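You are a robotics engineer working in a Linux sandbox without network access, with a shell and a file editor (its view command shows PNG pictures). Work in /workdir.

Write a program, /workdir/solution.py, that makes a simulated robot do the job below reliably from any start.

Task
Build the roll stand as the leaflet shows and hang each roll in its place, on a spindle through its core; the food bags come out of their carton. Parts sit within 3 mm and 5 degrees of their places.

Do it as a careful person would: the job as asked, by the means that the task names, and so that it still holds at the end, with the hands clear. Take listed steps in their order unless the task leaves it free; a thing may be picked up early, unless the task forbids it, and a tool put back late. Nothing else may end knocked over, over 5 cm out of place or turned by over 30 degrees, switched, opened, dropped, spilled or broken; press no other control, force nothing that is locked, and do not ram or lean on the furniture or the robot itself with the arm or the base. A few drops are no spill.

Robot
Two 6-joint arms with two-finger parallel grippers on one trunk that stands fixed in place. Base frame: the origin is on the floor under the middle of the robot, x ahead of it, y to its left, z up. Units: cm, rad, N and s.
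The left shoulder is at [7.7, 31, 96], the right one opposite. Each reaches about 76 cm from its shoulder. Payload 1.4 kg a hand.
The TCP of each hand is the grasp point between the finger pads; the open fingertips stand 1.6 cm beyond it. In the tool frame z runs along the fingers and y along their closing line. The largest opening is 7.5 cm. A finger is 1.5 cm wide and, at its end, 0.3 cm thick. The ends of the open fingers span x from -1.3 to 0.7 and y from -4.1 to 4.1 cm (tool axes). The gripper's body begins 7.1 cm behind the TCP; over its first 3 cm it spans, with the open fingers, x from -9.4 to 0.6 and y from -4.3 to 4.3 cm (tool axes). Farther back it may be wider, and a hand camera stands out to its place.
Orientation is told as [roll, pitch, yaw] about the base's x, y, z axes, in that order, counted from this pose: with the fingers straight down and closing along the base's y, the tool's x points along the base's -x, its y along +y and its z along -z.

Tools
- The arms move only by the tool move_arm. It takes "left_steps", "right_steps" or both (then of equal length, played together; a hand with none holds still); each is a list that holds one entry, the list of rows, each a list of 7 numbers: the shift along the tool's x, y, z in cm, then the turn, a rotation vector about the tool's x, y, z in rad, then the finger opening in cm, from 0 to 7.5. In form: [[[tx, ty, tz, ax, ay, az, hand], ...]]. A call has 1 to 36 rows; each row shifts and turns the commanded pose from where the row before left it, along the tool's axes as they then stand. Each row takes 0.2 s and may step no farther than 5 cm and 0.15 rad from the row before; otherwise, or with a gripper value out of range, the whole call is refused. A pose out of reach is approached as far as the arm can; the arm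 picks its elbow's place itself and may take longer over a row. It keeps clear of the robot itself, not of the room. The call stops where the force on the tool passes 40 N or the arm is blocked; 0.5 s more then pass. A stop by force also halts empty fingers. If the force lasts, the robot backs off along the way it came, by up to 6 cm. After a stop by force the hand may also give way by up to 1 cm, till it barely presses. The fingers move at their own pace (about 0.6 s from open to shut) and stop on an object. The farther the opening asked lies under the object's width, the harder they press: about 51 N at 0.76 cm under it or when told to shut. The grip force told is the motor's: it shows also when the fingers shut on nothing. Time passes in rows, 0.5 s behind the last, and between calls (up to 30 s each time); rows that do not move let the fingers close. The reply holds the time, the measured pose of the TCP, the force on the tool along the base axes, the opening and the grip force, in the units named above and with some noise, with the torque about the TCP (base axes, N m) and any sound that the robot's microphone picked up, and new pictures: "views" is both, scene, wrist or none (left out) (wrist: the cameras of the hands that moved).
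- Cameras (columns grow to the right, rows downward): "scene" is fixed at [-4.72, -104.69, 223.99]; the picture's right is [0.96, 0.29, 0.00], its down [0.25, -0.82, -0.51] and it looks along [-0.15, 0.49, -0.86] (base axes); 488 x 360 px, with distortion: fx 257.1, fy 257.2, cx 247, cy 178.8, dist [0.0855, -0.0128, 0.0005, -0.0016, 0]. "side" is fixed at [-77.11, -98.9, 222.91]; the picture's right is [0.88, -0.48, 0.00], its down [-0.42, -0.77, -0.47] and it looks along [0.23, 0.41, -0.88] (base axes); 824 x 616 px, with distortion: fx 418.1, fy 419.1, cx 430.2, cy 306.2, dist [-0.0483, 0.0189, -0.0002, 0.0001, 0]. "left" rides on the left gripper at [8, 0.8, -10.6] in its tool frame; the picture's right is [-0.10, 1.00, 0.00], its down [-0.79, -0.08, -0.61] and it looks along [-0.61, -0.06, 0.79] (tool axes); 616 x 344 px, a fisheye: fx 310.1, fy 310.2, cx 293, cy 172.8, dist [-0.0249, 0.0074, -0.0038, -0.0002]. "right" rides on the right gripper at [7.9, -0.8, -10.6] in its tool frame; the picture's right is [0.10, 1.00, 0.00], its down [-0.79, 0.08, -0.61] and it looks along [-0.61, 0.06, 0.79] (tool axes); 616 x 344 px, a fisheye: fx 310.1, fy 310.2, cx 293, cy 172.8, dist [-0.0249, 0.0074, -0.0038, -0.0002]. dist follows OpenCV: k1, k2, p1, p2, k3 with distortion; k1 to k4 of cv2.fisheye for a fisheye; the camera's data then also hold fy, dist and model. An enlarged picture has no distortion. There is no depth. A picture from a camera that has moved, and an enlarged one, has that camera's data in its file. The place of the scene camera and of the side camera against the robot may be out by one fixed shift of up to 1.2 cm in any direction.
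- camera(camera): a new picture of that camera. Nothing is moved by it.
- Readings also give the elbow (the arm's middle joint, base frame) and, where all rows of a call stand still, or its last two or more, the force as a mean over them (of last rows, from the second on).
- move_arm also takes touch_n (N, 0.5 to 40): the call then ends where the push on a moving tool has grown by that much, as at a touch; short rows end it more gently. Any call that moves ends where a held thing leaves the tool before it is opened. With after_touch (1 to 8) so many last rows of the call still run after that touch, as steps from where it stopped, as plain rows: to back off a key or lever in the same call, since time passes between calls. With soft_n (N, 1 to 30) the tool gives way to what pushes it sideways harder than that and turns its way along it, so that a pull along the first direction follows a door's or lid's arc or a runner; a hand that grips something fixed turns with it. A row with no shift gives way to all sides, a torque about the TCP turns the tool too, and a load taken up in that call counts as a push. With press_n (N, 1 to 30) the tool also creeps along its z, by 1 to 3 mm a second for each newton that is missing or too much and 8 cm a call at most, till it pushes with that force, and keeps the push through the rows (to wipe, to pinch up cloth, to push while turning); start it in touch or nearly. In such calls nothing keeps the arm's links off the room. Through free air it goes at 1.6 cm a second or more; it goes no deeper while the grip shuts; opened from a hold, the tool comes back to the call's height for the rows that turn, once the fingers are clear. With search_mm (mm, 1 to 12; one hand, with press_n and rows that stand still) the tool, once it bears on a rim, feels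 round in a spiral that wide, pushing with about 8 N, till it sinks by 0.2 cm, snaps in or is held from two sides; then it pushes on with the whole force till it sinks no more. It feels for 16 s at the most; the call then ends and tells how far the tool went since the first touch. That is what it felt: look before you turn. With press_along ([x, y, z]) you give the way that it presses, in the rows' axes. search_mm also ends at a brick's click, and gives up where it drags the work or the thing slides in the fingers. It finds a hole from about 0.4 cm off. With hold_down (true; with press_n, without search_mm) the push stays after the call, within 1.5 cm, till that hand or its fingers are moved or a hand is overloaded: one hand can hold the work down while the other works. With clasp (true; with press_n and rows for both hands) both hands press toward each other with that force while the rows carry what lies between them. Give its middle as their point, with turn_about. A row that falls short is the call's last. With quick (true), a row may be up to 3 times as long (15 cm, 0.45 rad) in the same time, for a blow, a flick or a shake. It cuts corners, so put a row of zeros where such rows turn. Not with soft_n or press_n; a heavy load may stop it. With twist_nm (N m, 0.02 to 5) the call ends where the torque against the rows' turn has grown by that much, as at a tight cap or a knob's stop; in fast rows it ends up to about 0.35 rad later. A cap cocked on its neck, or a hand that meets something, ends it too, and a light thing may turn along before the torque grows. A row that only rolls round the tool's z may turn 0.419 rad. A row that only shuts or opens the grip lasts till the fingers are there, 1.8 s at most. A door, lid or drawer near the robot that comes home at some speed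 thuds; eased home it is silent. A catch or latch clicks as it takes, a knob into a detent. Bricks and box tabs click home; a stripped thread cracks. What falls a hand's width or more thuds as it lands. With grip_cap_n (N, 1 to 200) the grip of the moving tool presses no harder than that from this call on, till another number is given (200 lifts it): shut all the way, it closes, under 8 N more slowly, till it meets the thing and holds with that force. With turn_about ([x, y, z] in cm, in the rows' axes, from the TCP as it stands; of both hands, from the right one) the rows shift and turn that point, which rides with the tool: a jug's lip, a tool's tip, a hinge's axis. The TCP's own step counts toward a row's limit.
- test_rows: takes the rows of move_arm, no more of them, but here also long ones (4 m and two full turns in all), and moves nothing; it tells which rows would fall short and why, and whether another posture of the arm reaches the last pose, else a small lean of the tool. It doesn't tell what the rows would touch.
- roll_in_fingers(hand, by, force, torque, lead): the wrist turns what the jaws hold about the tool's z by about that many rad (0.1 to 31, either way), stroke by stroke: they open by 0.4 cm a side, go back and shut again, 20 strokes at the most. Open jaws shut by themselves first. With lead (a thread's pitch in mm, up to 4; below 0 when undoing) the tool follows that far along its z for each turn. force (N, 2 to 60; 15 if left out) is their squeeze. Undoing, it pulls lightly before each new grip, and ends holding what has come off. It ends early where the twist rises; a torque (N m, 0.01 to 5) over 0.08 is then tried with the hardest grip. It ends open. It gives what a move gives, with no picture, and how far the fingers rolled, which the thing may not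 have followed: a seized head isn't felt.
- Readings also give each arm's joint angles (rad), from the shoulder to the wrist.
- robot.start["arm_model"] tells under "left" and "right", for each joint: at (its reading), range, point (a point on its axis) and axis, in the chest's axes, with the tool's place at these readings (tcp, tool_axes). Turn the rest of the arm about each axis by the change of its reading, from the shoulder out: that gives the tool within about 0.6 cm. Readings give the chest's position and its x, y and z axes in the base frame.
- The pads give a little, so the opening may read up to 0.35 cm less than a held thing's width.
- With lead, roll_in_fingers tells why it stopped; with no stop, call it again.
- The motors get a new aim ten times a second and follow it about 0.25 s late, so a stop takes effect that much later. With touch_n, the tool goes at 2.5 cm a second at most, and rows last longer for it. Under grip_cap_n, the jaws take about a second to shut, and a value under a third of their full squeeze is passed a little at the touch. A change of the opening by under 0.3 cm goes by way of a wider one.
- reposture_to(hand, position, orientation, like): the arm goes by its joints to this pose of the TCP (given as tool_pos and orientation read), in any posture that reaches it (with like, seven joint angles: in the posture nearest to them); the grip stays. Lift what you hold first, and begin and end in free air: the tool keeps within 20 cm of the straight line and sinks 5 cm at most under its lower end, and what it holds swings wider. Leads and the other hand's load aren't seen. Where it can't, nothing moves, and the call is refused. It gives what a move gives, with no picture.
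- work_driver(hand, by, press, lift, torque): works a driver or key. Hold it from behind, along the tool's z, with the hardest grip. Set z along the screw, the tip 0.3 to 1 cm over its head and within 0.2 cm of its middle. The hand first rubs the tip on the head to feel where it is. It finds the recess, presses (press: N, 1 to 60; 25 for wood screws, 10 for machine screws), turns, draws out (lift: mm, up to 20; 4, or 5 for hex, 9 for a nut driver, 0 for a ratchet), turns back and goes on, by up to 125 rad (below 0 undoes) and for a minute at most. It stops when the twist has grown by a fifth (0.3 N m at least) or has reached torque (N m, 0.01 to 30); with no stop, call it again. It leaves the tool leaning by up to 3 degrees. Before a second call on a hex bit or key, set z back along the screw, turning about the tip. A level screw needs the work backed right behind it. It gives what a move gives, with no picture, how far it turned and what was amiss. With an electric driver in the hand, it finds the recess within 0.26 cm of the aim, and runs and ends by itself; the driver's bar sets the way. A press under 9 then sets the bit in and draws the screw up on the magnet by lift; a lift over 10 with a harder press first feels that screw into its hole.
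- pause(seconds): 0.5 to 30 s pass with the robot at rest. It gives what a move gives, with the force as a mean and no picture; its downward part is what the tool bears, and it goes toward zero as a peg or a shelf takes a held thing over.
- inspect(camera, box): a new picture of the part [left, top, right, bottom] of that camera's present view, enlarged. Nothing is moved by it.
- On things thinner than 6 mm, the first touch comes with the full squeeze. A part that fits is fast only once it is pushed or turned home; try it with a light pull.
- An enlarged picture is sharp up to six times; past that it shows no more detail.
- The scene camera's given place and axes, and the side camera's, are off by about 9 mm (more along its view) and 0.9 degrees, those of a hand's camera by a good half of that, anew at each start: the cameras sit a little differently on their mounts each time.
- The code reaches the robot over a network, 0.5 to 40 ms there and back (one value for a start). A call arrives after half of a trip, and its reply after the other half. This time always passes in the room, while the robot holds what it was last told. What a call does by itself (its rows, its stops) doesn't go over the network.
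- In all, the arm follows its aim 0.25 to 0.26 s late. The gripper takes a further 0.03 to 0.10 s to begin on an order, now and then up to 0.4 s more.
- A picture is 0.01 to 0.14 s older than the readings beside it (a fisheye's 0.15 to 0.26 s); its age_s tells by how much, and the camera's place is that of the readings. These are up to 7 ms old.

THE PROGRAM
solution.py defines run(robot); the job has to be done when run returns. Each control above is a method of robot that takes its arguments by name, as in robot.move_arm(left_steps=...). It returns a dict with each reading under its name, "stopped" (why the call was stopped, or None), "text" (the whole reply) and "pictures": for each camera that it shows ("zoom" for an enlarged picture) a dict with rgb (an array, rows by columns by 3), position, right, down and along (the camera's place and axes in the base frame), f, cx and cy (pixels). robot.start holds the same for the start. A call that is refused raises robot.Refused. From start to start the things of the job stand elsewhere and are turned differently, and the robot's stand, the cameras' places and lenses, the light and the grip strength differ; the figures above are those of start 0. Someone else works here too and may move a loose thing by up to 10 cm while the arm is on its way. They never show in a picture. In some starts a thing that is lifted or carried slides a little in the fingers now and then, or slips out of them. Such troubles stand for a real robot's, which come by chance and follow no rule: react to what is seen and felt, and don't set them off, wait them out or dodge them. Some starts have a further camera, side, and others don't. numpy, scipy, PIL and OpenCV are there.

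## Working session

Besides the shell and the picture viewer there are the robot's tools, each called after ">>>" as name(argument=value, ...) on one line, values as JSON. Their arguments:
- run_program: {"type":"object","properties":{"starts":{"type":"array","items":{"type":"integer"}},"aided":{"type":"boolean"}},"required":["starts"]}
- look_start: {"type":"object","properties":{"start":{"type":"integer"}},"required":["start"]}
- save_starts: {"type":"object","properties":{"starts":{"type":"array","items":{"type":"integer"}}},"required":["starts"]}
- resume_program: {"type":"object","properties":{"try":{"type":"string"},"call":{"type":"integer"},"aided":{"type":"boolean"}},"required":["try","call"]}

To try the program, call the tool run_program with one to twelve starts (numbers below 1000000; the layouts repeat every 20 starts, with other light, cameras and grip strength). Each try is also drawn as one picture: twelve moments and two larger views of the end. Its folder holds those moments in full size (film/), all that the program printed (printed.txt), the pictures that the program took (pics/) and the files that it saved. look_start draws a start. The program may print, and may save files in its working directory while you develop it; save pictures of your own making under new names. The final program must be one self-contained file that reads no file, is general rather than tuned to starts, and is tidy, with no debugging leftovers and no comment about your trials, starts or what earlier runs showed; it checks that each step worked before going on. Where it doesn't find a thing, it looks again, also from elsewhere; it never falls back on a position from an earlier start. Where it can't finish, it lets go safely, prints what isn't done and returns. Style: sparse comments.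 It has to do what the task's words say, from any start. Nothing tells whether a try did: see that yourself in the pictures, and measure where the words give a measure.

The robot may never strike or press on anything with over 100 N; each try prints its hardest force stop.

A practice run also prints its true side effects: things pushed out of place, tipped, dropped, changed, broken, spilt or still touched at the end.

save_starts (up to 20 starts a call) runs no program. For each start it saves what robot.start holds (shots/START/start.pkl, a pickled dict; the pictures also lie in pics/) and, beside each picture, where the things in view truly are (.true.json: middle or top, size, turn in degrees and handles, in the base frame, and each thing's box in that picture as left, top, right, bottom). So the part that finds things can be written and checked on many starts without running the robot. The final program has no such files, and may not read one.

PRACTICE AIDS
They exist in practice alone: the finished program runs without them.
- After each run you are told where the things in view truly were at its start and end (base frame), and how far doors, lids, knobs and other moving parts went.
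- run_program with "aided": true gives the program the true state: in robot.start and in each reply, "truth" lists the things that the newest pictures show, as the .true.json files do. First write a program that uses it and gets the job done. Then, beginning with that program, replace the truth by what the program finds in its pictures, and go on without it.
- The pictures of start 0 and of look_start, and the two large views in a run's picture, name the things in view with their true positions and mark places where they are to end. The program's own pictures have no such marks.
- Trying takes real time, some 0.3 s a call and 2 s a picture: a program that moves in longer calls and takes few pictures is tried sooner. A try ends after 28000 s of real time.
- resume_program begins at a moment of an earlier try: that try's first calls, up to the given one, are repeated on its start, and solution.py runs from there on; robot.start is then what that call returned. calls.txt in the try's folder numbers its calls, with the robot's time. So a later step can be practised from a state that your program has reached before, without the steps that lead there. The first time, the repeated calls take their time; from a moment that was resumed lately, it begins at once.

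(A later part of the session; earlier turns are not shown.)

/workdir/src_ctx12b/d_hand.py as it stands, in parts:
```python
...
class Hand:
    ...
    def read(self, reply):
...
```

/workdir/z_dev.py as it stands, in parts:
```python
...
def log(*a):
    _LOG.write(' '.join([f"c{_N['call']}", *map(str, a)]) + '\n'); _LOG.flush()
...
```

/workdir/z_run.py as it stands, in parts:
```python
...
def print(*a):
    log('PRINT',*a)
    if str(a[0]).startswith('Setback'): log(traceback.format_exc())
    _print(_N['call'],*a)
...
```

>>> run_program(starts=[129,127,133,141,142,145,146,148,151,155,156,159], aided=true)

```text
start 129: the program ran to its end; ended at 1266 s after 606 calls; force stops 0; side effects: none; picture: runs/029_start129/film.png
truly, at the start (base frame, cm): roll stand base middle [35.5, 11.1, 76.1], turned -90.0 degrees; slotted side panel middle [35.1, 53.6, 80.9], turned 0.0 degrees; notched tie rail middle [35.2, 46.0, 77.1], turned 0.0 degrees; slotted side panel middle [35.2, 49.8, 80.9], turned 0.0 degrees; notched tie rail middle [35.2, 42.2, 77.1], turned 0.0 degrees; roll spindle middle [35.2, 38.9, 76.5], turned 0.0 degrees; white food bag roll middle [30.3, -29.6, 77.0], turned 0.0 degrees; roll spindle middle [35.3, 35.6, 76.5], turned 0.0 degrees; blue cling film roll middle [42.9, -14.7, 76.5], turned 1.0 degrees; roll spindle middle [35.3, 32.3, 76.5], turned 0.0 degrees; brown baking paper roll middle [35.6, -7.7, 76.9], turned 0.0 degrees; roll spindle middle [35.3, 29.0, 76.5], turned 0.0 degrees; silver foil roll middle [35.7, -22.3, 76.5], turned 0.0 degrees; green parts board middle [45.9, 11.2, 75.1], turned -90.0 degrees; opened carton middle [36.0, -29.6, 78.3], turned -90.0 degrees; roll stand leaflet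 middle [64.0, -10.7, 88.0], turned -90.0 degrees
truly, at the end (base frame, cm): roll stand base middle [35.4, 11.1, 76.1], turned -90.0 degrees; slotted side panel middle [35.3, 22.3, 82.4], turned 0.0 degrees; notched tie rail middle [23.2, 11.0, 80.9], turned -89.0 degrees; slotted side panel middle [35.5, -0.1, 82.4], turned 0.0 degrees; notched tie rail middle [47.6, 11.2, 86.3], turned -90.0 degrees; roll spindle middle [27.1, 11.1, 81.7], turned -89.0 degrees; white food bag roll middle [27.0, 11.1, 81.1], turned 91.0 degrees; roll spindle middle [32.5, 11.1, 83.0], turned -89.0 degrees; blue cling film roll middle [32.6, 11.0, 82.3], turned 91.0 degrees; roll spindle middle [38.3, 11.2, 84.2], turned -90.0 degrees; brown baking paper roll middle [38.3, 11.1, 83.5], turned 90.0 degrees; roll spindle middle [43.8, 11.2, 85.4], turned -89.0 degrees; silver foil roll middle [43.7, 11.2, 84.8], turned 91.0 degrees; opened carton middle [36.0, -29.6, 78.3], turned -90.0 degrees
78 Setback: the panel does not show over its place.
606 The stand is built and the rolls hang.
606 1266.4 1897

start 127: the program ran to its end; ended at 1192 s after 505 calls; force stops 0; side effects: none; picture: runs/029_start127/film.png
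truly, at the start (base frame, cm): roll stand base middle [51.8, -13.6, 76.1], turned -89.0 degrees; slotted side panel middle [50.9, 28.9, 80.9], turned 1.0 degrees; notched tie rail middle [51.1, 21.3, 77.1], turned 1.0 degrees; slotted side panel middle [51.0, 25.1, 80.9], turned 1.0 degrees; notched tie rail middle [51.1, 17.5, 77.1], turned 1.0 degrees; roll spindle middle [51.2, 14.2, 76.5], turned 1.0 degrees; white food bag roll middle [44.9, -64.0, 75.6], turned -178.0 degrees; roll spindle middle [51.3, 10.9, 76.5], turned 1.0 degrees; blue cling film roll middle [52.3, -39.7, 76.5], turned 1.0 degrees; roll spindle middle [51.4, 7.6, 76.5], turned 1.0 degrees; brown baking paper roll middle [52.2, -32.4, 76.9], turned 1.0 degrees; roll spindle middle [51.4, 4.3, 76.5], turned 1.0 degrees; silver foil roll middle [52.5, -47.0, 76.5], turned 1.0 degrees; green parts board middle [62.3, -13.4, 75.1], turned -89.0 degrees
truly, at the end (base frame, cm): roll stand base middle [51.8, -13.6, 76.1], turned -89.0 degrees; slotted side panel middle [51.6, -2.4, 82.4], turned 1.0 degrees; notched tie rail middle [63.9, -13.3, 86.3], turned -89.0 degrees; slotted side panel middle [51.9, -24.8, 82.4], turned 1.0 degrees; notched tie rail middle [39.5, -13.9, 80.9], turned -89.0 degrees; roll spindle middle [48.9, -13.7, 83.0], turned -89.0 degrees; white food bag roll middle [43.4, -13.7, 81.1], turned -89.0 degrees; roll spindle middle [54.6, -13.5, 84.2], turned -89.0 degrees; blue cling film roll middle [48.8, -13.8, 82.3], turned 91.0 degrees; roll spindle middle [60.1, -13.3, 85.4], turned -89.0 degrees; brown baking paper roll middle [54.7, -13.6, 83.5], turned 91.0 degrees; roll spindle middle [43.3, -13.8, 81.7], turned -89.0 degrees; silver foil roll middle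 [60.1, -13.4, 84.8], turned 90.0 degrees; opened carton middle [52.9, -54.3, 78.3], turned -89.0 degrees
96 Setback: the left panel does not go in.
505 The stand is built and the rolls hang.
505 1192.2 1759

start 133: the program ran to its end; ended at 1057 s after 486 calls; force stops 0; side effects: none; picture: runs/029_start133/film.png
truly, at the start (base frame, cm): roll stand base middle [52.1, 2.4, 76.1], turned -88.0 degrees; slotted side panel middle [50.3, 44.9, 80.9], turned 2.0 degrees; notched tie rail middle [50.6, 37.3, 77.1], turned 2.0 degrees; slotted side panel middle [50.5, 41.1, 80.9], turned 2.0 degrees; notched tie rail middle [50.8, 33.5, 77.1], turned 2.0 degrees; roll spindle middle [50.9, 30.2, 76.5], turned 2.0 degrees; white food bag roll middle [46.2, -49.8, 75.5], turned 175.0 degrees; roll spindle middle [51.1, 26.9, 76.5], turned 2.0 degrees; blue cling film roll middle [53.2, -23.7, 76.5], turned 2.0 degrees; roll spindle middle [51.2, 23.6, 76.5], turned 2.0 degrees; brown baking paper roll middle [52.9, -16.4, 76.9], turned 2.0 degrees; roll spindle middle [51.3, 20.3, 76.5], turned 2.0 degrees; silver foil roll middle [53.5, -30.9, 76.5], turned 2.0 degrees; opened carton middle [54.0, -38.2, 78.3], turned -88.0 degrees
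truly, at the end (base frame, cm): roll stand base middle [52.1, 2.3, 76.1], turned -87.0 degrees; slotted side panel middle [51.5, 13.5, 82.4], turned 3.0 degrees; notched tie rail middle [64.2, 2.8, 86.3], turned -88.0 degrees; slotted side panel middle [52.5, -8.9, 82.4], turned 2.0 degrees; notched tie rail middle [39.8, 1.8, 80.9], turned -87.0 degrees; roll spindle middle [49.1, 2.3, 83.0], turned -87.0 degrees; white food bag roll middle [43.7, 2.0, 81.0], turned -87.0 degrees; roll spindle middle [54.8, 2.5, 84.2], turned -87.0 degrees; blue cling film roll middle [49.2, 2.2, 82.3], turned 93.0 degrees; roll spindle middle [60.5, 2.7, 85.4], turned -87.0 degrees; brown baking paper roll middle [54.9, 2.4, 83.5], turned 93.0 degrees; roll spindle middle [43.6, 1.9, 81.7], turned -87.0 degrees; silver foil roll middle [60.4, 2.7, 84.7], turned 93.0 degrees; opened carton middle [54.0, -38.2, 78.3], turned -88.0 degrees
51 Setback: the panel does not show over its place.
416 Setback: the brown roll does not sit in its place.
486 The stand is built and the rolls hang.
486 1056.5 1626

start 141: the program ran to its end; ended at 1164 s after 530 calls; force stops 0; side effects: none; picture: runs/029_start141/film.png
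truly, at the start (base frame, cm): roll stand base middle [42.8, 6.2, 76.1], turned -87.0 degrees; slotted side panel middle [40.6, 48.6, 80.9], turned 3.0 degrees; notched tie rail middle [41.0, 41.0, 77.1], turned 3.0 degrees; slotted side panel middle [40.8, 44.8, 80.9], turned 3.0 degrees; notched tie rail middle [41.2, 37.2, 77.1], turned 3.0 degrees; roll spindle middle [41.4, 33.9, 76.5], turned 3.0 degrees; white food bag roll middle [39.4, -34.8, 77.0], turned 3.0 degrees; roll spindle middle [41.5, 30.6, 76.5], turned 3.0 degrees; blue cling film roll middle [44.1, -19.9, 76.5], turned 3.0 degrees; roll spindle middle [41.7, 27.3, 76.5], turned 3.0 degrees; brown baking paper roll middle [43.8, -12.6, 76.9], turned 3.0 degrees; roll spindle middle [41.9, 24.0, 76.5], turned 3.0 degrees; silver foil roll middle [39.7, -27.4, 76.5], turned 2.0 degrees; green parts board middle [53.3, 6.7, 75.1], turned -87.0 degrees; opened carton middle [45.1, -34.5, 78.3], turned -87.0 degrees
truly, at the end (base frame, cm): roll stand base middle [42.8, 6.2, 76.1], turned -87.0 degrees; slotted side panel middle [42.2, 17.4, 82.4], turned 3.0 degrees; notched tie rail middle [30.5, 5.6, 80.9], turned -87.0 degrees; slotted side panel middle [43.3, -5.0, 82.4], turned 3.0 degrees; notched tie rail middle [54.9, 6.8, 86.3], turned -87.0 degrees; roll spindle middle [40.0, 6.0, 83.0], turned -87.0 degrees; white food bag roll middle [34.4, 5.7, 81.0], turned 93.0 degrees; roll spindle middle [45.6, 6.3, 84.2], turned -87.0 degrees; blue cling film roll middle [39.9, 6.0, 82.3], turned 93.0 degrees; roll spindle middle [51.1, 6.6, 85.4], turned -87.0 degrees; brown baking paper roll middle [45.6, 6.4, 83.5], turned 93.0 degrees; roll spindle middle [34.4, 5.8, 81.7], turned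 -87.0 degrees; silver foil roll middle [51.1, 6.6, 84.7], turned 93.0 degrees; opened carton middle [45.1, -34.5, 78.3], turned -87.0 degrees
530 The stand is built and the rolls hang.
530 1163.7 1765

start 142: the program ran to its end; ended at 1232 s after 571 calls; force stops 0; side effects: none; picture: runs/029_start142/film.png
truly, at the start (base frame, cm): roll stand base middle [46.5, -8.0, 76.1], turned -87.0 degrees; slotted side panel middle [44.1, 34.4, 80.9], turned 3.0 degrees; notched tie rail middle [44.5, 26.8, 77.1], turned 3.0 degrees; slotted side panel middle [44.3, 30.6, 80.9], turned 3.0 degrees; notched tie rail middle [44.7, 23.0, 77.1], turned 3.0 degrees; roll spindle middle [44.9, 19.7, 76.5], turned 3.0 degrees; white food bag roll middle [43.3, -49.0, 77.0], turned 3.0 degrees; roll spindle middle [44.6, 42.5, 74.1], turned 2.0 degrees; blue cling film roll middle [48.0, -34.1, 76.5], turned 3.0 degrees; roll spindle middle [45.3, 13.1, 76.5], turned 3.0 degrees; brown baking paper roll middle [47.6, -26.8, 76.9], turned 3.0 degrees; roll spindle middle [45.5, 9.8, 76.5], turned 3.0 degrees; silver foil roll middle [48.4, -41.4, 76.5], turned 3.0 degrees; green parts board middle [57.0, -7.5, 75.1], turned -87.0 degrees; opened carton middle [49.0, -48.7, 78.3], turned -87.0 degrees
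truly, at the end (base frame, cm): roll stand base middle [46.5, -8.0, 76.1], turned -87.0 degrees; slotted side panel middle [45.9, 3.1, 82.4], turned 3.0 degrees; notched tie rail middle [58.7, -7.3, 86.3], turned -87.0 degrees; slotted side panel middle [47.2, -19.2, 82.4], turned 3.0 degrees; notched tie rail middle [34.3, -8.8, 80.9], turned -87.0 degrees; roll spindle middle [49.4, -7.7, 84.2], turned -87.0 degrees; white food bag roll middle [38.2, -8.5, 81.0], turned 93.0 degrees; roll spindle middle [38.2, -8.6, 81.7], turned -87.0 degrees; blue cling film roll middle [43.8, -8.3, 82.2], turned 93.0 degrees; roll spindle middle [55.0, -7.5, 85.4], turned -86.0 degrees; brown baking paper roll middle [49.4, -7.8, 83.5], turned 94.0 degrees; roll spindle middle [43.8, -8.1, 83.0], turned -87.0 degrees; silver foil roll middle [55.0, -7.7, 84.7], turned 94.0 degrees; opened carton middle [49.0, -48.7, 78.3], turned -87.0 degrees
520 Setback: the blue roll does not sit in its place.
571 The stand is built and the rolls hang.
571 1231.9 1827

start 145: the program ran to its end; ended at 1064 s after 491 calls; force stops 0; side effects: none; picture: runs/029_start145/film.png
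truly, at the start (base frame, cm): roll stand base middle [45.9, 4.5, 76.1], turned 88.0 degrees; slotted side panel middle [46.7, 44.4, 80.9], turned -1.0 degrees; notched tie rail middle [46.6, 36.8, 77.1], turned -1.0 degrees; slotted side panel middle [46.6, 40.6, 80.9], turned -1.0 degrees; notched tie rail middle [46.5, 33.0, 77.1], turned -1.0 degrees; roll spindle middle [46.5, 29.7, 76.5], turned -1.0 degrees; white food bag roll middle [40.2, -38.7, 77.0], turned -1.0 degrees; roll spindle middle [46.4, 26.4, 76.5], turned -1.0 degrees; blue cling film roll middle [45.9, -24.2, 76.5], turned -1.0 degrees; roll spindle middle [46.4, 23.1, 76.5], turned -1.0 degrees; brown baking paper roll middle [45.9, -16.9, 76.9], turned -1.0 degrees; roll spindle middle [46.4, 19.8, 76.5], turned -1.0 degrees; silver foil roll middle [45.8, -31.5, 76.5], turned -1.0 degrees; green parts board middle [56.7, 1.8, 75.1], turned -91.0 degrees; opened carton middle [45.9, -38.8, 78.3], turned -91.0 degrees
truly, at the end (base frame, cm): roll stand base middle [45.9, 4.5, 76.1], turned 88.0 degrees; slotted side panel middle [46.2, 15.7, 82.4], turned -2.0 degrees; notched tie rail middle [58.1, 4.0, 86.3], turned -92.0 degrees; slotted side panel middle [45.5, -6.7, 82.4], turned -2.0 degrees; notched tie rail middle [33.7, 4.9, 80.9], turned -92.0 degrees; roll spindle middle [48.7, 4.4, 84.2], turned -92.0 degrees; white food bag roll middle [37.4, 4.8, 81.0], turned 88.0 degrees; roll spindle middle [54.2, 4.2, 85.4], turned -92.0 degrees; blue cling film roll middle [43.0, 4.6, 82.2], turned 88.0 degrees; roll spindle middle [43.0, 4.7, 83.0], turned -92.0 degrees; brown baking paper roll middle [48.7, 4.5, 83.5], turned 88.0 degrees; roll spindle middle [37.5, 4.8, 81.7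], turned -92.0 degrees; silver foil roll middle [54.2, 4.2, 84.7], turned 88.0 degrees; opened carton middle [45.9, -38.8, 78.3], turned -91.0 degrees
491 The stand is built and the rolls hang.
491 1063.8 1569

start 146: the program ran to its end; ended at 961 s after 417 calls; force stops 0; side effects: none; picture: runs/029_start146/film.png
truly, at the start (base frame, cm): roll stand base middle [46.1, 8.3, 76.1], turned -90.0 degrees; slotted side panel middle [45.9, 50.8, 80.9], turned 0.0 degrees; notched tie rail middle [46.0, 43.2, 77.1], turned 0.0 degrees; slotted side panel middle [45.9, 47.0, 80.9], turned 0.0 degrees; notched tie rail middle [46.0, 39.4, 77.1], turned 0.0 degrees; roll spindle middle [46.0, 36.1, 76.5], turned 0.0 degrees; white food bag roll middle [35.4, -44.1, 75.5], turned -7.0 degrees; roll spindle middle [46.0, 32.8, 76.5], turned 0.0 degrees; blue cling film roll middle [46.2, -17.8, 76.5], turned 0.0 degrees; roll spindle middle [46.0, 29.5, 76.5], turned 0.0 degrees; brown baking paper roll middle [46.2, -10.5, 76.9], turned 0.0 degrees; roll spindle middle [46.0, 26.2, 76.5], turned 0.0 degrees; silver foil roll middle [46.2, -25.1, 76.5], turned 0.0 degrees; opened carton middle [46.5, -32.4, 78.3], turned -90.0 degrees; green parts board middle [56.6, 8.4, 75.1], turned -90.0 degrees
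truly, at the end (base frame, cm): roll stand base middle [46.1, 8.3, 76.1], turned -90.0 degrees; slotted side panel middle [45.9, 19.5, 82.4], turned 0.0 degrees; notched tie rail middle [33.8, 8.3, 80.9], turned -90.0 degrees; slotted side panel middle [46.0, -2.9, 82.4], turned 0.0 degrees; notched tie rail middle [58.2, 8.3, 86.3], turned -90.0 degrees; roll spindle middle [43.1, 8.3, 83.0], turned -90.0 degrees; white food bag roll middle [37.5, 8.3, 81.0], turned 90.0 degrees; roll spindle middle [48.8, 8.3, 84.2], turned -90.0 degrees; blue cling film roll middle [43.0, 8.2, 82.3], turned 90.0 degrees; roll spindle middle [54.4, 8.4, 85.4], turned -90.0 degrees; brown baking paper roll middle [48.7, 8.3, 83.5], turned 90.0 degrees; roll spindle middle [37.5, 8.3, 81.7], turned -90.0 degrees; silver foil roll middle [54.5, 8.3, 84.7], turned 90.0 degrees; opened carton middle [46.5, -32.4, 78.3], turned -90.0 degrees
417 The stand is built and the rolls hang.
417 960.8 1454

start 148: the program ran to its end; ended at 985 s after 455 calls; force stops 0; side effects: none; picture: runs/029_start148/film.png
truly, at the start (base frame, cm): roll stand base middle [47.7, -3.4, 76.1], turned -92.0 degrees; slotted side panel middle [48.9, 39.1, 80.9], turned -2.0 degrees; notched tie rail middle [48.7, 31.5, 77.1], turned -2.0 degrees; slotted side panel middle [48.8, 35.3, 80.9], turned -2.0 degrees; notched tie rail middle [48.6, 27.7, 77.1], turned -2.0 degrees; roll spindle middle [48.5, 24.4, 76.5], turned -2.0 degrees; white food bag roll middle [43.9, -54.8, 75.6], turned -10.0 degrees; roll spindle middle [48.4, 21.1, 76.5], turned -2.0 degrees; blue cling film roll middle [46.9, -29.5, 76.5], turned -2.0 degrees; roll spindle middle [48.3, 17.8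, 76.5], turned -2.0 degrees; brown baking paper roll middle [47.2, -22.2, 76.9], turned -2.0 degrees; roll spindle middle [48.2, 14.5, 76.5], turned -2.0 degrees; silver foil roll middle [46.7, -36.8, 76.5], turned -2.0 degrees; opened carton middle [46.8, -44.1, 78.3], turned -92.0 degrees; green parts board middle [58.2, -3.7, 75.1], turned -92.0 degrees; roll stand leaflet middle [75.4, -26.2, 88.0], turned -92.0 degrees
truly, at the end (base frame, cm): roll stand base middle [47.7, -3.4, 76.1], turned -92.0 degrees; slotted side panel middle [48.0, 7.8, 82.4], turned -2.0 degrees; notched tie rail middle [60.0, -3.8, 86.3], turned -91.0 degrees; slotted side panel middle [47.5, -14.6, 82.4], turned -1.0 degrees; notched tie rail middle [35.5, -3.1, 80.9], turned -91.0 degrees; roll spindle middle [44.9, -3.3, 83.0], turned -91.0 degrees; white food bag roll middle [39.3, -3.3, 81.0], turned 89.0 degrees; roll spindle middle [50.6, -3.4, 84.2], turned -91.0 degrees; blue cling film roll middle [44.9, -3.4, 82.3], turned 89.0 degrees; roll spindle middle [56.2, -3.6, 85.4], turned -92.0 degrees; brown baking paper roll middle [50.6, -3.5, 83.5], turned 89.0 degrees; roll spindle middle [39.4, -3.3, 81.7], turned -91.0 degrees; silver foil roll middle [56.2, -3.8, 84.7], turned 88.0 degrees; opened carton middle [46.8, -44.1, 78.3], turned -92.0 degrees
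455 The stand is built and the rolls hang.
455 985.2 1534

start 151: the program ran to its end; ended at 999 s after 420 calls; force stops 0; side effects: none; picture: runs/029_start151/film.png
truly, at the start (base frame, cm): roll stand base middle [50.6, 11.4, 76.1], turned -92.0 degrees; slotted side panel middle [51.8, 53.9, 80.9], turned -2.0 degrees; notched tie rail middle [51.6, 46.3, 77.1], turned -2.0 degrees; slotted side panel middle [51.7, 50.1, 80.9], turned -2.0 degrees; notched tie rail middle [51.5, 42.5, 77.1], turned -2.0 degrees; roll spindle middle [51.4, 39.1, 76.5], turned -2.0 degrees; white food bag roll middle [44.2, -39.9, 75.5], turned -15.0 degrees; roll spindle middle [51.3, 35.8, 76.5], turned -2.0 degrees; blue cling film roll middle [49.8, -14.7, 76.5], turned -2.0 degrees; roll spindle middle [51.2, 32.6, 76.5], turned -2.0 degrees; brown baking paper roll middle [50.0, -7.4, 76.9], turned -2.0 degrees; roll spindle middle [51.1, 29.3, 76.5], turned -2.0 degrees; silver foil roll middle [49.6, -22.0, 76.5], turned -2.0 degrees; opened carton middle [49.6, -29.3, 78.3], turned -92.0 degrees
truly, at the end (base frame, cm): roll stand base middle [50.6, 11.4, 76.1], turned -92.0 degrees; slotted side panel middle [50.8, 22.6, 82.4], turned -2.0 degrees; notched tie rail middle [38.3, 11.7, 80.9], turned -92.0 degrees; slotted side panel middle [50.2, 0.2, 82.4], turned -2.0 degrees; notched tie rail middle [62.6, 11.0, 86.3], turned 88.0 degrees; roll spindle middle [47.6, 11.5, 83.0], turned -92.0 degrees; white food bag roll middle [42.0, 11.6, 81.0], turned 88.0 degrees; roll spindle middle [53.3, 11.4, 84.2], turned -92.0 degrees; blue cling film roll middle [47.7, 11.4, 82.3], turned 88.0 degrees; roll spindle middle [58.9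, 11.1, 85.4], turned -92.0 degrees; brown baking paper roll middle [53.3, 11.3, 83.5], turned 88.0 degrees; roll spindle middle [42.0, 11.7, 81.7], turned -92.0 degrees; silver foil roll middle [58.8, 11.2, 84.7], turned 88.0 degrees; opened carton middle [49.6, -29.3, 78.3], turned -92.0 degrees
420 The stand is built and the rolls hang.
420 998.6 1518

start 155: the program ran to its end; ended at 1062 s after 438 calls; force stops 0; side effects: none; picture: runs/029_start155/film.png
truly, at the start (base frame, cm): roll stand base middle [46.9, -5.8, 76.1], turned -176.0 degrees; slotted side panel middle [48.7, 35.9, 80.9], turned 3.0 degrees; notched tie rail middle [49.0, 28.3, 77.1], turned 3.0 degrees; slotted side panel middle [48.9, 32.1, 80.9], turned 3.0 degrees; notched tie rail middle [49.2, 24.6, 77.1], turned 3.0 degrees; roll spindle middle [49.4, 21.2, 76.5], turned 3.0 degrees; white food bag roll middle [46.9, -47.4, 77.0], turned 3.0 degrees; roll spindle middle [56.2, 45.5, 74.1], turned 165.0 degrees; blue cling film roll middle [51.8, -32.6, 76.5], turned 3.0 degrees; roll spindle middle [49.7, 14.6, 76.5], turned 3.0 degrees; brown baking paper roll middle [51.4, -25.3, 76.9], turned 3.0 degrees; roll spindle middle [49.8, 11.3, 76.5], turned 3.0 degrees; silver foil roll middle [52.1, -39.9, 76.5], turned 3.0 degrees; opened carton middle [52.7, -47.2, 78.3], turned -87.0 degrees; green parts board middle [61.1, -6.0, 75.1], turned -87.0 degrees
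truly, at the end (base frame, cm): roll stand base middle [46.9, -5.8, 76.1], turned -176.0 degrees; slotted side panel middle [58.0, -4.9, 82.4], turned -86.0 degrees; notched tie rail middle [45.9, 6.5, 80.9], turned 4.0 degrees; slotted side panel middle [35.7, -6.5, 82.4], turned -86.0 degrees; notched tie rail middle [47.7, -17.8, 86.3], turned -176.0 degrees; roll spindle middle [47.1, -8.4, 84.2], turned -176.0 degrees; white food bag roll middle [46.3, 2.8, 81.0], turned 4.0 degrees; roll spindle middle [46.3, 2.7, 81.7], turned 4.0 degrees; blue cling film roll middle [46.8, -2.8, 82.2], turned 4.0 degrees; roll spindle middle [47.5, -14.1, 85.4], turned -176.0 degrees; brown baking paper roll middle [47.0, -8.4, 83.5], turned 4.0 degrees; roll spindle middle [46.7, -2.8, 83.0], turned -176.0 degrees; silver foil roll middle [47.4, -14.1, 84.7], turned 4.0 degrees; opened carton middle [52.7, -47.2, 78.3], turned -87.0 degrees
438 The stand is built and the rolls hang.
438 1061.7 1620

start 156: the program ran to its end; ended at 1122 s after 500 calls; force stops 0; side effects: none; picture: runs/029_start156/film.png
truly, at the start (base frame, cm): roll stand base middle [45.0, -2.5, 76.1], turned -90.0 degrees; slotted side panel middle [45.3, 40.0, 80.9], turned 0.0 degrees; notched tie rail middle [45.2, 32.4, 77.1], turned 0.0 degrees; slotted side panel middle [45.2, 36.2, 80.9], turned 0.0 degrees; notched tie rail middle [45.2, 28.6, 77.1], turned 0.0 degrees; roll spindle middle [45.2, 25.3, 76.5], turned 0.0 degrees; white food bag roll middle [39.2, -43.2, 77.0], turned 0.0 degrees; roll spindle middle [45.1, 22.0, 76.5], turned 0.0 degrees; blue cling film roll middle [41.8, -33.4, 76.5], turned -16.0 degrees; roll spindle middle [45.1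, 18.7, 76.5], turned 0.0 degrees; brown baking paper roll middle [44.8, -21.3, 76.9], turned 0.0 degrees; roll spindle middle [45.1, 15.4, 76.5], turned 0.0 degrees; silver foil roll middle [40.4, -54.1, 75.3], turned 170.0 degrees; opened carton middle [44.9, -43.2, 78.3], turned -90.0 degrees; green parts board middle [55.5, -2.6, 75.1], turned -90.0 degrees; roll stand leaflet middle [73.2, -24.7, 88.0], turned -90.0 degrees
truly, at the end (base frame, cm): roll stand base middle [45.0, -2.5, 76.1], turned -90.0 degrees; slotted side panel middle [45.0, 8.7, 82.4], turned 0.0 degrees; notched tie rail middle [57.2, -2.6, 86.3], turned -90.0 degrees; slotted side panel middle [44.9, -13.7, 82.4], turned 0.0 degrees; notched tie rail middle [32.7, -2.5, 80.9], turned -90.0 degrees; roll spindle middle [42.1, -2.5, 83.0], turned -90.0 degrees; white food bag roll middle [36.4, -2.4, 81.1], turned 91.0 degrees; roll spindle middle [47.7, -2.6, 84.2], turned -90.0 degrees; blue cling film roll middle [42.2, -2.5, 82.3], turned 90.0 degrees; roll spindle middle [53.5, -2.5, 85.4], turned -90.0 degrees; brown baking paper roll middle [47.7, -2.6, 83.5], turned 90.0 degrees; roll spindle middle [36.5, -2.4, 81.7], turned -90.0 degrees; silver foil roll middle [53.4, -2.5, 84.7], turned -90.0 degrees; opened carton middle [44.9, -43.4, 78.3], turned -90.0 degrees
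242 Setback: the brown is not where it was.
500 The stand is built and the rolls hang.
500 1121.7 1728

start 159: the program ran to its end; ended at 1323 s after 561 calls; force stops 0; side effects: none; picture: runs/029_start159/film.png
truly, at the start (base frame, cm): roll stand base middle [34.0, -4.8, 76.1], turned -90.0 degrees; slotted side panel middle [34.0, 37.7, 80.9], turned 0.0 degrees; notched tie rail middle [34.0, 30.1, 77.1], turned 0.0 degrees; slotted side panel middle [34.0, 33.9, 80.9], turned 0.0 degrees; notched tie rail middle [34.0, 26.3, 77.1], turned 0.0 degrees; roll spindle middle [34.0, 23.0, 76.5], turned 0.0 degrees; white food bag roll middle [19.4, -46.1, 76.7], turned 93.0 degrees; roll spindle middle [34.0, 19.7, 76.5], turned 0.0 degrees; blue cling film roll middle [34.0, -30.9, 76.5], turned 0.0 degrees; roll spindle middle [34.0, 16.4, 76.5], turned 0.0 degrees; brown baking paper roll middle [34.0, -23.6, 76.9], turned 0.0 degrees; roll spindle middle [34.0, 13.1, 76.5], turned 0.0 degrees; silver foil roll middle [33.4, -52.9, 75.3], turned -5.0 degrees; opened carton middle [34.2, -45.5, 78.3], turned -90.0 degrees; green parts board middle [44.5, -4.8, 75.1], turned -90.0 degrees; roll stand leaflet middle [62.4, -26.8, 88.0], turned -90.0 degrees
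truly, at the end (base frame, cm): roll stand base middle [34.0, -4.8, 76.1], turned -90.0 degrees; slotted side panel middle [34.0, 6.4, 82.4], turned 0.0 degrees; notched tie rail middle [21.7, -4.8, 80.9], turned -90.0 degrees; slotted side panel middle [33.9, -16.0, 82.4], turned 0.0 degrees; notched tie rail middle [46.2, -4.8, 86.3], turned -90.0 degrees; roll spindle middle [25.5, -4.7, 81.7], turned 90.0 degrees; white food bag roll middle [25.5, -4.8, 81.1], turned -90.0 degrees; roll spindle middle [36.7, -4.8, 84.2], turned 89.0 degrees; blue cling film roll middle [31.1, -4.8, 82.2], turned 90.0 degrees; roll spindle middle [31.1, -4.7, 83.0], turned 90.0 degrees; brown baking paper roll middle [36.7, -4.7, 83.5], turned 90.0 degrees; roll spindle middle [42.4, -4.7, 85.4], turned 90.0 degrees; silver foil roll middle [42.6, -4.8, 84.8], turned 91.0 degrees; opened carton middle [34.2, -45.4, 78.3], turned -91.0 degrees
174 Setback: the fingers did not close on the silver.
198 Setback: the fingers met something on their way to the silver.
204 Setback: the left hand was stopped: out of reach.
503 Setback: the white roll does not sit in its place.
561 The stand is built and the rolls hang.
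561 1323.2 1944
```

```bash
cd /workdir && python3 ends.py 'runs/029_start*' && python3 - <<'E'
import glob,re
for f in sorted(glob.glob('runs/029_start*/log.txt')):
    L=open(f).read().split('\n'); out=[]
    for i,l in enumerate(L):
        if 'STEP' in l: out.append(l.split()[-1]); break
        if ' watch ' in l:
            for m in L[i+1:i+40]:
                k=re.search(r'fit\d+ \S+s (\d+:\S+)$',m)
                if k: out.append(l.split()[2][0]+k.group(1)); break
    print(f[9:17],*out, 'WRONG',sum('WRONG' in l for l in L))
E
```

```text
029_start127  si  0.03/ 0.05 sp  0.13/ 0.09 br -0.06/ 0.00 sp  0.04/-0.00 bl -0.14/-0.03 sp -0.04/ 0.02 wh  0.08/ 0.11 sp -0.02/-0.02 pan 0.04 -0.14 rail 0.05 -0.04
029_start129  si  0.07/ 0.06 sp  0.07/ 0.02 br -0.01/-0.05 sp  0.09/ 0.13 bl -0.09/ 0.02 sp  0.01/-0.01 wh  0.03/ 0.03 sp  0.03/ 0.01 pan -0.05 0.05 rail 0.05 -0.05
029_start133  si  0.01/-0.01 sp  0.01/ 0.01 br -0.03/ 0.02 sp  0.07/ 0.13 bl  0.04/ 0.13 sp  0.14/ 0.10 wh  0.09/ 0.08 sp -0.00/ 0.03 pan -0.08 -0.12 rail -0.06 0.07
029_start141  si -0.02/ 0.03 sp -0.02/-0.05 br  0.06/ 0.02 sp -0.04/-0.01 bl -0.05/ 0.01 sp -0.06/ 0.01 wh -0.07/-0.03 sp  0.03/ 0.03 pan -0.03 -0.07 rail -0.01 0.02
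029_start142  si -0.18/-0.15 sp  0.02/ 0.04 br  0.03/-0.00 sp  0.13/ 0.11 bl -0.15/-0.05 sp  0.05/ 0.10 wh -0.03/-0.04 sp -0.13/ 0.00 pan 0.03 0.06 rail 0.01 -0.11
029_start145  si -0.00/ 0.04 sp -0.00/ 0.03 br  0.10/ 0.12 sp  0.00/-0.01 bl -0.00/ 0.00 sp  0.10/ 0.10 wh -0.01/-0.01 sp -0.00/ 0.05 pan -0.10 0.00 rail -0.06 -0.04
029_start146  si  0.00/-0.04 sp  0.10/ 0.09 br  0.00/ 0.07 sp  0.00/-0.02 bl -0.10/-0.04 sp  0.00/ 0.00 wh  0.00/ 0.04 sp  0.00/ 0.08 pan -0.20 -0.10 rail 0.00 0.00
029_start148  si -0.13/-0.12 sp  0.07/ 0.05 br -0.01/ 0.10 sp  0.09/ 0.10 bl -0.09/ 0.03 sp  0.01/ 0.02 wh -0.17/-0.02 sp -0.16/-0.01 pan -0.06 0.16 rail -0.01 -0.09
029_start151  si  0.06/ 0.09 sp -0.04/-0.04 br -0.01/ 0.04 sp  0.09/ 0.10 bl -0.09/-0.02 sp  0.00/ 0.04 wh -0.07/ 0.01 sp  0.03/ 0.09 pan -0.16 -0.04 rail -0.02 -0.09
029_start155  si -0.10/-0.03 sp  0.00/ 0.09 br -0.09/ 0.01 sp  0.01/ 0.07 bl  0.12/ 0.06 sp  0.02/ 0.03 wh  0.02/ 0.05 sp  0.01/ 0.13 pan -0.10 -0.11 rail -0.06 -0.11
029_start156  si  0.02/ 0.15 sp  0.02/ 0.06 br -0.09/ 0.06 sp -0.09/-0.00 bl -0.01/ 0.06 sp -0.01/ 0.04 wh  0.08/ 0.07 sp  0.08/ 0.07 pan -0.02 -0.08 rail -0.08 -0.03
029_start159  si  0.00/ 0.07 sp  0.10/ 0.05 br  0.10/ 0.12 sp  0.00/ 0.03 bl  0.00/ 0.08 sp  0.10/ 0.09 wh  0.00/-0.05 sp  0.10/ 0.06 pan 0.00 -0.10 rail 0.00 0.00
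roll 48 true rms 0.073 mean -0.018 est rms 0.06 err rms 0.052 err mean -0.042 max 0.18
spindle 48 true rms 0.063 mean 0.024 est rms 0.047 err rms 0.047 err mean -0.021 max 0.16
start127 l903:0.96 l883:0.98 l416:0.93 l291:0.97 r1074:0.93 r171:0.97 r92:0.96 r108:0.84 r63:1.00 t=86 WRONG 0
start129 l865:0.97 l863:0.97 l674:0.94 l227:0.98 r924:0.98 r149:0.97 r62:1.00 r120:0.93 r103:0.96 t=79 WRONG 0
start133 l802:0.94 l994:0.99 l516:0.94 l199:0.99 r886:0.90 r180:0.96 r92:1.00 r162:0.99 r126:0.92 t=74 WRONG 0
start141 l855:0.95 l897:0.97 l476:0.91 l527:0.97 r879:0.95 r99:0.99 r95:0.96 r169:0.87 r53:0.98 t=85 WRONG 1
start142 l943:0.83 l848:0.82 l416:0.97 l359:0.83 r771:0.94 r170:0.98 r63:1.00 r110:0.89 r74:1.00 t=93 WRONG 0
start145 l794:0.95 l885:0.99 l544:0.96 l131:0.99 r884:0.96 r122:0.98 r52:0.95 r142:0.85 r145:1.00 t=79 WRONG 1
start146 l719:0.95 l918:0.98 l565:0.95 l194:1.00 r735:0.96 r135:0.95 r51:1.00 r143:0.97 r58:1.00 t=78 WRONG 0
start148 l778:0.93 l996:0.99 l458:0.90 l223:1.00 r987:0.93 r147:0.94 r81:0.94 r118:0.92 r69:0.98 t=73 WRONG 0
start151 l691:0.95 l1005:0.99 l415:0.94 l125:1.00 r817:0.97 r115:0.98 r74:0.96 r145:0.98 r67:0.99 t=73 WRONG 0
start155 l987:0.84 l873:0.79 l413:0.95 l328:0.74 r773:0.94 r124:0.97 r104:0.92 r103:0.94 r61:0.98 t=88 WRONG 0
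start156 l643:0.97 l816:0.96 l520:0.96 l246:1.00 r904:0.95 r171:0.99 r66:1.00 r168:0.96 r95:0.95 t=79 WRONG 1
start159 l748:0.98 l965:0.97 l643:0.94 l726:0.99 r858:0.95 r171:0.91 r149:0.78 r563:0.91 r86:0.81 t=78 WRONG 4
```

```bash
cd /workdir && python3 lg.py 029_start133 2 36 62 | cut -c1-200 | grep -v try_place | head -60; python3 lg.py 029_start129 2 68 84 | cut -c1-200 | grep -v try_place | head -50
```

```text
== runs/029_start133/log.txt
36 seek left panel
37 fit14 1.6s 784:0.97
37 *left (0.02,-0.49,-0.09|0.2,0.3,-0.2)
37 *panel (-0.03,0.01,-0.01|0,0,-0.1) 65:0.96 22:0.99
37 =SEEN panel (0,38.7,6.2) tilt 0 h 11.8 err (-0.1,0,0|0.4) -> True -> True
37 jaws left 2.00 -> w 2.0
38 settle left (46,40.4,85.1|180,40,-179) 0.25
39 slide left (46,40.4,80.5|180,40,-179) ->  off (-0.17,0.14,-0.01|-0.1,0.2,0.4) F -3,-1,2 w 2.0
40 settle left (46,40.4,80.4|180,40,-179) 0.20 5
41 jaws left 0 -> w 0.94
42 lift left
42 slide left (46,40.4,84.3|-180,40,-180) ->  off (-0.47,0,-0.67|-0.1,1.4,0.2) F 0,0,-3 w 0.95
43 insert left right panel
43 go left (46.6,-9.5,85.8|180,40,-179) ->  off (-0.02,1.36,-0.34|2.7,1.1,0.2) F 6,-7,0 w 0.94
44 watch right
45 align left (0.5,-11.2,5.3|0,-2,0) 0.50
45 settle left (46.9,-9.5,85.1|180,42,-179) 0.50 14
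51 fit15 1.7s 581:0.86 514:0.79
51 *left (0.32,0.21,0.2|-0.5,0,0.5)
51 *right (0.18,-0.19,-0.06|-0.1,-0.1,-0.1)
51 *panel (-0.53,0.28,-0.33|0.7,3.1,1.2) 160:0.42 60:0.51
51 *base (-0.05,-0.09,0.03|0,-0.1,-0.1) 321:0.95 56:0.86
51 fit16 1.1s 613:0.89 597:0.84
51 *left (0.01,-0.02,0|-0.1,0,0)
51 *right (0.02,0,-0.05|0,0,0)
51 *panel (-0.84,0.21,-1.75|1.4,2,0.4) 167:0.59 63:0.58
51 *base (-0.13,-0.14,0.05|0,-0.2,-0.1) 415:0.98 57:0.93
51 =TRUE panel (-0.9,-9.8,7.5) tilt 7 h 11.8 err (0.8,-0.6,3.5|0.5)
51 =TRUE base (0,0,1.4) tilt 0 h 2.8 err (0,0,0.1|0.4)
51 !! align the panel does not show over its place
51 PRINT Setback: the panel does not show over its place.
51 RECOVER 1 t=127
52 rise left 1.50
53 rise right 1.50
53 seek right panel
54 fit17 1.2s 558:0.82 595:0.88
54 *right (0.04,-0.03,0.02|0.1,0,0)
54 *left (0,0.03,0.01|0,0,0)
54 *panel (-0.98,0.06,-1.36|0.2,3.4,0.4) 158:0.53 56:0.59
54 fit18 1.5s 595:0.83 611:0.88
54 *right (0.01,0,-0.01|0,0,0)
54 *left (0,-0.01,0.01|0,0,0)
54 *panel (-0.86,0.17,-1.71|1.1,2,0.5) 163:0.56 60:0.52
54 =TRUE panel (-0.9,-9.8,7.5) tilt 7 h 11.8 err (0.6,-0.4,3.2|0.4)
54 RELOCATE panel (-0.9,0.65,-3.19|4.8,1.1,-0.1) -> False
54 watch right
56 fit19 3.7s 725:0.96 645:0.89
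56 *right (-0.07,0,-0.1|0.3,0.3,-0.4)
56 *left (0.01,-0.02,0.01|0,0.1,0)
56 *panel (-0.08,-0.03,0|-0.1,0.2,-0.1) 160:0.97 76:0.96
56 =SEEN panel (-0.9,-9.8,7.5) tilt 7 h 11.8 err (-0.1,-0.1,0|0.5) -> True -> True
56 seek right base
57 fit20 0.6s 720:0.95
57 *right (-0.02,0.01,-0.01|0,0,-0.1)
57 *base (0.01,0.04,0.01|0.1,0,0.1) 227:1.00 33:1.00
57 =SEEN base (0,0,1.4) tilt 0 h 2.8 err (-0.1,0,0.2|0.4)
57 =SEEN panel (-0.9,-9.8,7.5) tilt 7 h 11.8 err (-0.1,-0.1,0|0.6) -> True -> True
57 STEP t=152
57 fill right panel left panel
== runs/029_start129/log.txt
68 slide left (36.3,53.5,81.8|-180,17,-178) ->  off (-0.11,0.03,0|-0.1,0.1,0.1) F 5,3,0 w 4.46
69 settle left (36.3,53.5,81.7|-180,17,-178) 0.20 5
71 jaws left 0 -> w 0.98
72 lift left
72 slide left (36.2,53.5,85.5|-180,17,-178) ->  off (-0.19,-0.25,-0.54|-0.4,0.6,-0.3) F 0,1,-3 w 0.98
73 insert left left panel
73 go left (37.6,22.2,87|-180,17,-177) ->  off (0.4,0.09,0.35|0.3,-0.8,-0.2) F 4,1,2 w 0.94
74 watch right
75 align left (0.5,11.2,5.3|0,-2,0) 0.50
75 settle left (37.8,22.2,86.5|-180,19,-177) 0.50 14
78 fit22 2.1s 723:0.95 630:0.70
78 *left (-0.05,0.14,-0.04|0.1,0,-0.1)
78 *right (0,-0.05,0.07|0,0,0)
78 *panel (-0.32,0.13,-0.11|0.3,0.9,0.2) 153:0.32 71:0.48
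78 *base (-0.03,0.03,-0.04|0.1,-0.2,-0.2) 564:0.78 172:0.91
78 fit23 1.8s 729:0.95 619:0.70
78 *left (-0.02,0.02,0.02|0,0,0)
78 *right (0,0,0.04|0,0,0)
78 *panel (-0.95,0.41,-0.36|1.1,0.1,-2.5) 167:0.34 79:0.49
78 *base (0,0.05,-0.08|0.1,-0.3,-0.2) 563:0.77 170:0.92
78 =TRUE panel (-0.1,11.2,8.2) tilt 2 h 12.7 err (0.6,-0.1,3.1|0.8)
78 =TRUE base (0,0,1.4) tilt 0 h 2.8 err (0,0,0.1|0.5)
78 !! align the panel does not show over its place
78 PRINT Setback: the panel does not show over its place.
78 RECOVER 1 t=190
79 rise left 1.50
80 rise right 1.50
80 seek right panel
81 fit24 1.6s 631:0.68 728:0.94
81 *right (-0.01,-0.01,0|0,0,0)
81 *left (-0.02,0.02,0|0,0,0)
81 *panel (-0.22,0.15,0.02|0.4,0.5,0.3) 155:0.31 72:0.48
81 fit25 4.7s 634:0.72 738:0.93
81 *right (0,0,0.02|0,0,0)
81 *left (-0.01,0.01,0|0,0,0)
81 *panel (0.53,0.67,-0.85|2.7,-1,0.8) 160:0.33 79:0.37
81 =TRUE panel (-0.1,11.2,8.2) tilt 2 h 12.7 err (0.6,0,3.2|0.8)
81 RELOCATE panel (0,0,0|0,0,0) -> False
81 watch right
83 fit26 3.5s 463:0.63 721:0.94
83 *right (-0.27,-0.23,0.05|0.2,0.3,0.2)
83 *left (0.01,0.02,-0.01|-0.1,0,0)
83 *panel (-0.82,-0.03,-0.38|-0.2,2.2,0) 144:0.19 65:0.35
83 fit27 2.2s 455:0.87 734:0.94
83 *right (-0.06,0.01,0.04|-0.1,0.1,0)
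83 *left (0,0.01,0|0,0,0)
83 *panel (-1.04,-0.02,-2.73|-0.5,2.9,-0.3) 160:0.64 64:0.69
83 =TRUE panel (-0.1,11.2,8.1) tilt 2 h 12.7 err (0.7,0,3.3|0.7)
83 RELOCATE panel (0,0,0|0,0,0) -> False
```

```bash
cd /workdir && python3 lg.py 029_start129 1 84 150 | cut -c1-170 | grep -v "try_place\|jaws\|settle\|fit[0-9]" | head -70; grep -h WRONG runs/029_start1{41,45,56,59}/log.txt
```

```text
== runs/029_start129/log.txt
85 seek right base
86 STEP t=231
86 fill left panel
86 insert left left panel
86 go left (38,22.3,90.4|-177,22,-177) ->  off (-0.74,0,-0.62|0.4,2,0.1) F 0,-2,-4 w 0.94
87 watch right
88 align left (0.5,11.2,5.3|0,-2,0) 0.50
90 align left (0.5,11.2,3.8|0,-2,0) 0.20
93 enter left left panel (0,11.2,1.8|0,0,0)
93 slide left ..(38,22.3,86.7|-179,23,-177) ->  off (-0.06,0.04,-0.13|0.3,0,0.2) F -5,2,-2 w 0.94
96 slide left ..(38.1,22.3,85.9|-178,22,-177) ->  off (0.03,0.06,0.42|0.5,-0.3,0.3) F -2,1,3 w 0.94
98 RELEASE panel (0.04,11.34,1.74|0.5,-0.1,0.2) F -1,0,3
98 let_go left base
100 slide left (38.1,22.4,89.3|-179,23,-177) ->  off (0.36,0.01,0.18|-0.2,-1.2,0.2) F 0,0,-1 w 4.51
101 audit left panel
102 MOVED slotted side panel 0,11.2,7.7 tilt 0 near 0.1,-11.2,7.7
102 STEP t=266
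102 fill rear rail
102 TAKE left rail x0.0 z2.1 l0.4 s0.0
103 go left (35.7,42,83.1|-180,23,-178) ->  off (0.02,0.11,0.12|0.2,-0.2,0.1) F -4,-2,0 w 7.49
105 seek left rail
106 RELOCATE rail (-0.01,0,0.01|0,0,0) -> True -> True
108 slide left (35.7,42.1,77.8|-180,23,-178) ->  off (0.09,-0.03,0.03|0.2,0,0.2) F -1,0,2 w 2.76
111 lift left
111 slide left (35.7,42.1,81|180,23,-178) ->  off (-0.13,-0.15,-0.18|-0.1,0.6,-0.1) F 0,1,-4 w 0.69
112 insert left rear rail
112 go left (49.1,11.5,93.2|180,23,92)
112 park right ->  off (-0.01,-0.03,-0.02|-0.3,0.1,0.3) F 5,0,1 w 0.69
114 watch right
115 align left (12.2,0,15.9|0,-3,-90) 0.50
117 align left (12.2,0,14.4|0,-3,-90) 0.20
119 enter left rear rail (12.2,0,10|0,0,-90)
119 slide left ..(49.1,11.3,87.8|-179,23,92) ->  off (0,-0.01,-0.06|-0.2,-0.1,-0.2) F 2,-1,0 w 0.69
122 slide left ..(49.1,11.3,86.3|-179,23,92) ->  off (0.1,0.09,0.39|-0.1,-0.3,-0.1) F -9,3,-1 w 0.69
124 RELEASE rail (12.33,0.13,9.97|0.4,-0.3,-89.9) F -1,0,0
124 let_go left base
126 slide left (49.3,11.6,91.3|-180,23,92) ->  off (-0.07,0.03,0.1|-0.2,-0.2,-0.1) F 1,-1,-1 w 4.31
127 audit rear rail
128 MOVED notched tie rail 12.3,0,11.6 tilt 0 near 0,31.1,2.4
128 STEP t=333
128 fill front rail
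128 TAKE left rail x0.0 z2.1 l0.2 s0.0
129 go left (35.5,45.8,83.1|-180,11,-178) ->  off (0.13,0.09,0.08|0.1,-0.3,-0.1) F 6,2,-1 w 7.51
131 seek left rail
132 RELOCATE rail (-0.06,0,0.04|0,0,0) -> True -> True
134 slide left (35.6,45.9,77.8|-180,11,-178) ->  off (0.03,-0.07,0.06|-0.2,-0.5,0) F 0,-1,1 w 3.28
137 lift left
137 slide left (35.5,45.9,81|-180,11,-177) ->  off (-0.08,-0.16,-0.22|-0.3,0.5,-0.1) F 1,0,-2 w 0.72
138 insert left front rail
138 go left (24.8,10.4,87.7|180,11,92)
138 park right ->  off (0.1,-0.2,0.04|0.1,0,0.2) F 0,0,-1 w 0.72
140 watch right
141 align left (-12.2,0,10.6|0,-3,-90) 0.50
143 align left (-12.2,0,9.1|0,-3,-90) 0.20
145 enter left front rail (-12.2,0,4.7|0,0,-90)
145 slide left ..(24.7,10.3,82.3|-180,12,92) ->  off (0,0.1,-0.05|-0.1,0.1,0) F 0,0,0 w 0.72
148 slide left ..(24.7,10.4,80.8|-180,11,92) ->  off (0.13,0.03,0.49|-0.2,0.2,0.2) F -1,1,5 w 0.72
150 RELEASE rail (-12.14,0.1,4.66|0,0,-90) F 0,1,4
150 let_go left base
c413     WRONG white (-3.3,-40.7,2.2) tilt 0 h 4.1 err (-0.1,-0.5,0.7|0.2)
c387     WRONG white (-2,-37.1,2.3) tilt 0 h 4.1 err (-0.3,-0.4,0.5|-0.0)
c411     WRONG white (-13.2,-44,2.1) tilt 1 h 4.5 err (-0.7,-0.3,0.1|-0.3)
c33     WRONG silver (-0.6,-48.1,0.6) tilt 0 h 3.5 err (-1.7,0,0.1|-0.2)
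c165     WRONG silver (6.8,-51.2,0.6) tilt 24 h 4.6 err (-9.1,3.9,0|3.2)
c184     WRONG silver (6.9,-51.4,0.6) tilt 68 h 4.6 err (-20.7,12,5.6|1.5)
c192     WRONG silver (6.9,-51.4,0.6) tilt 68 h 4.6 err (-21.4,12.6,5.4|1.8)
```

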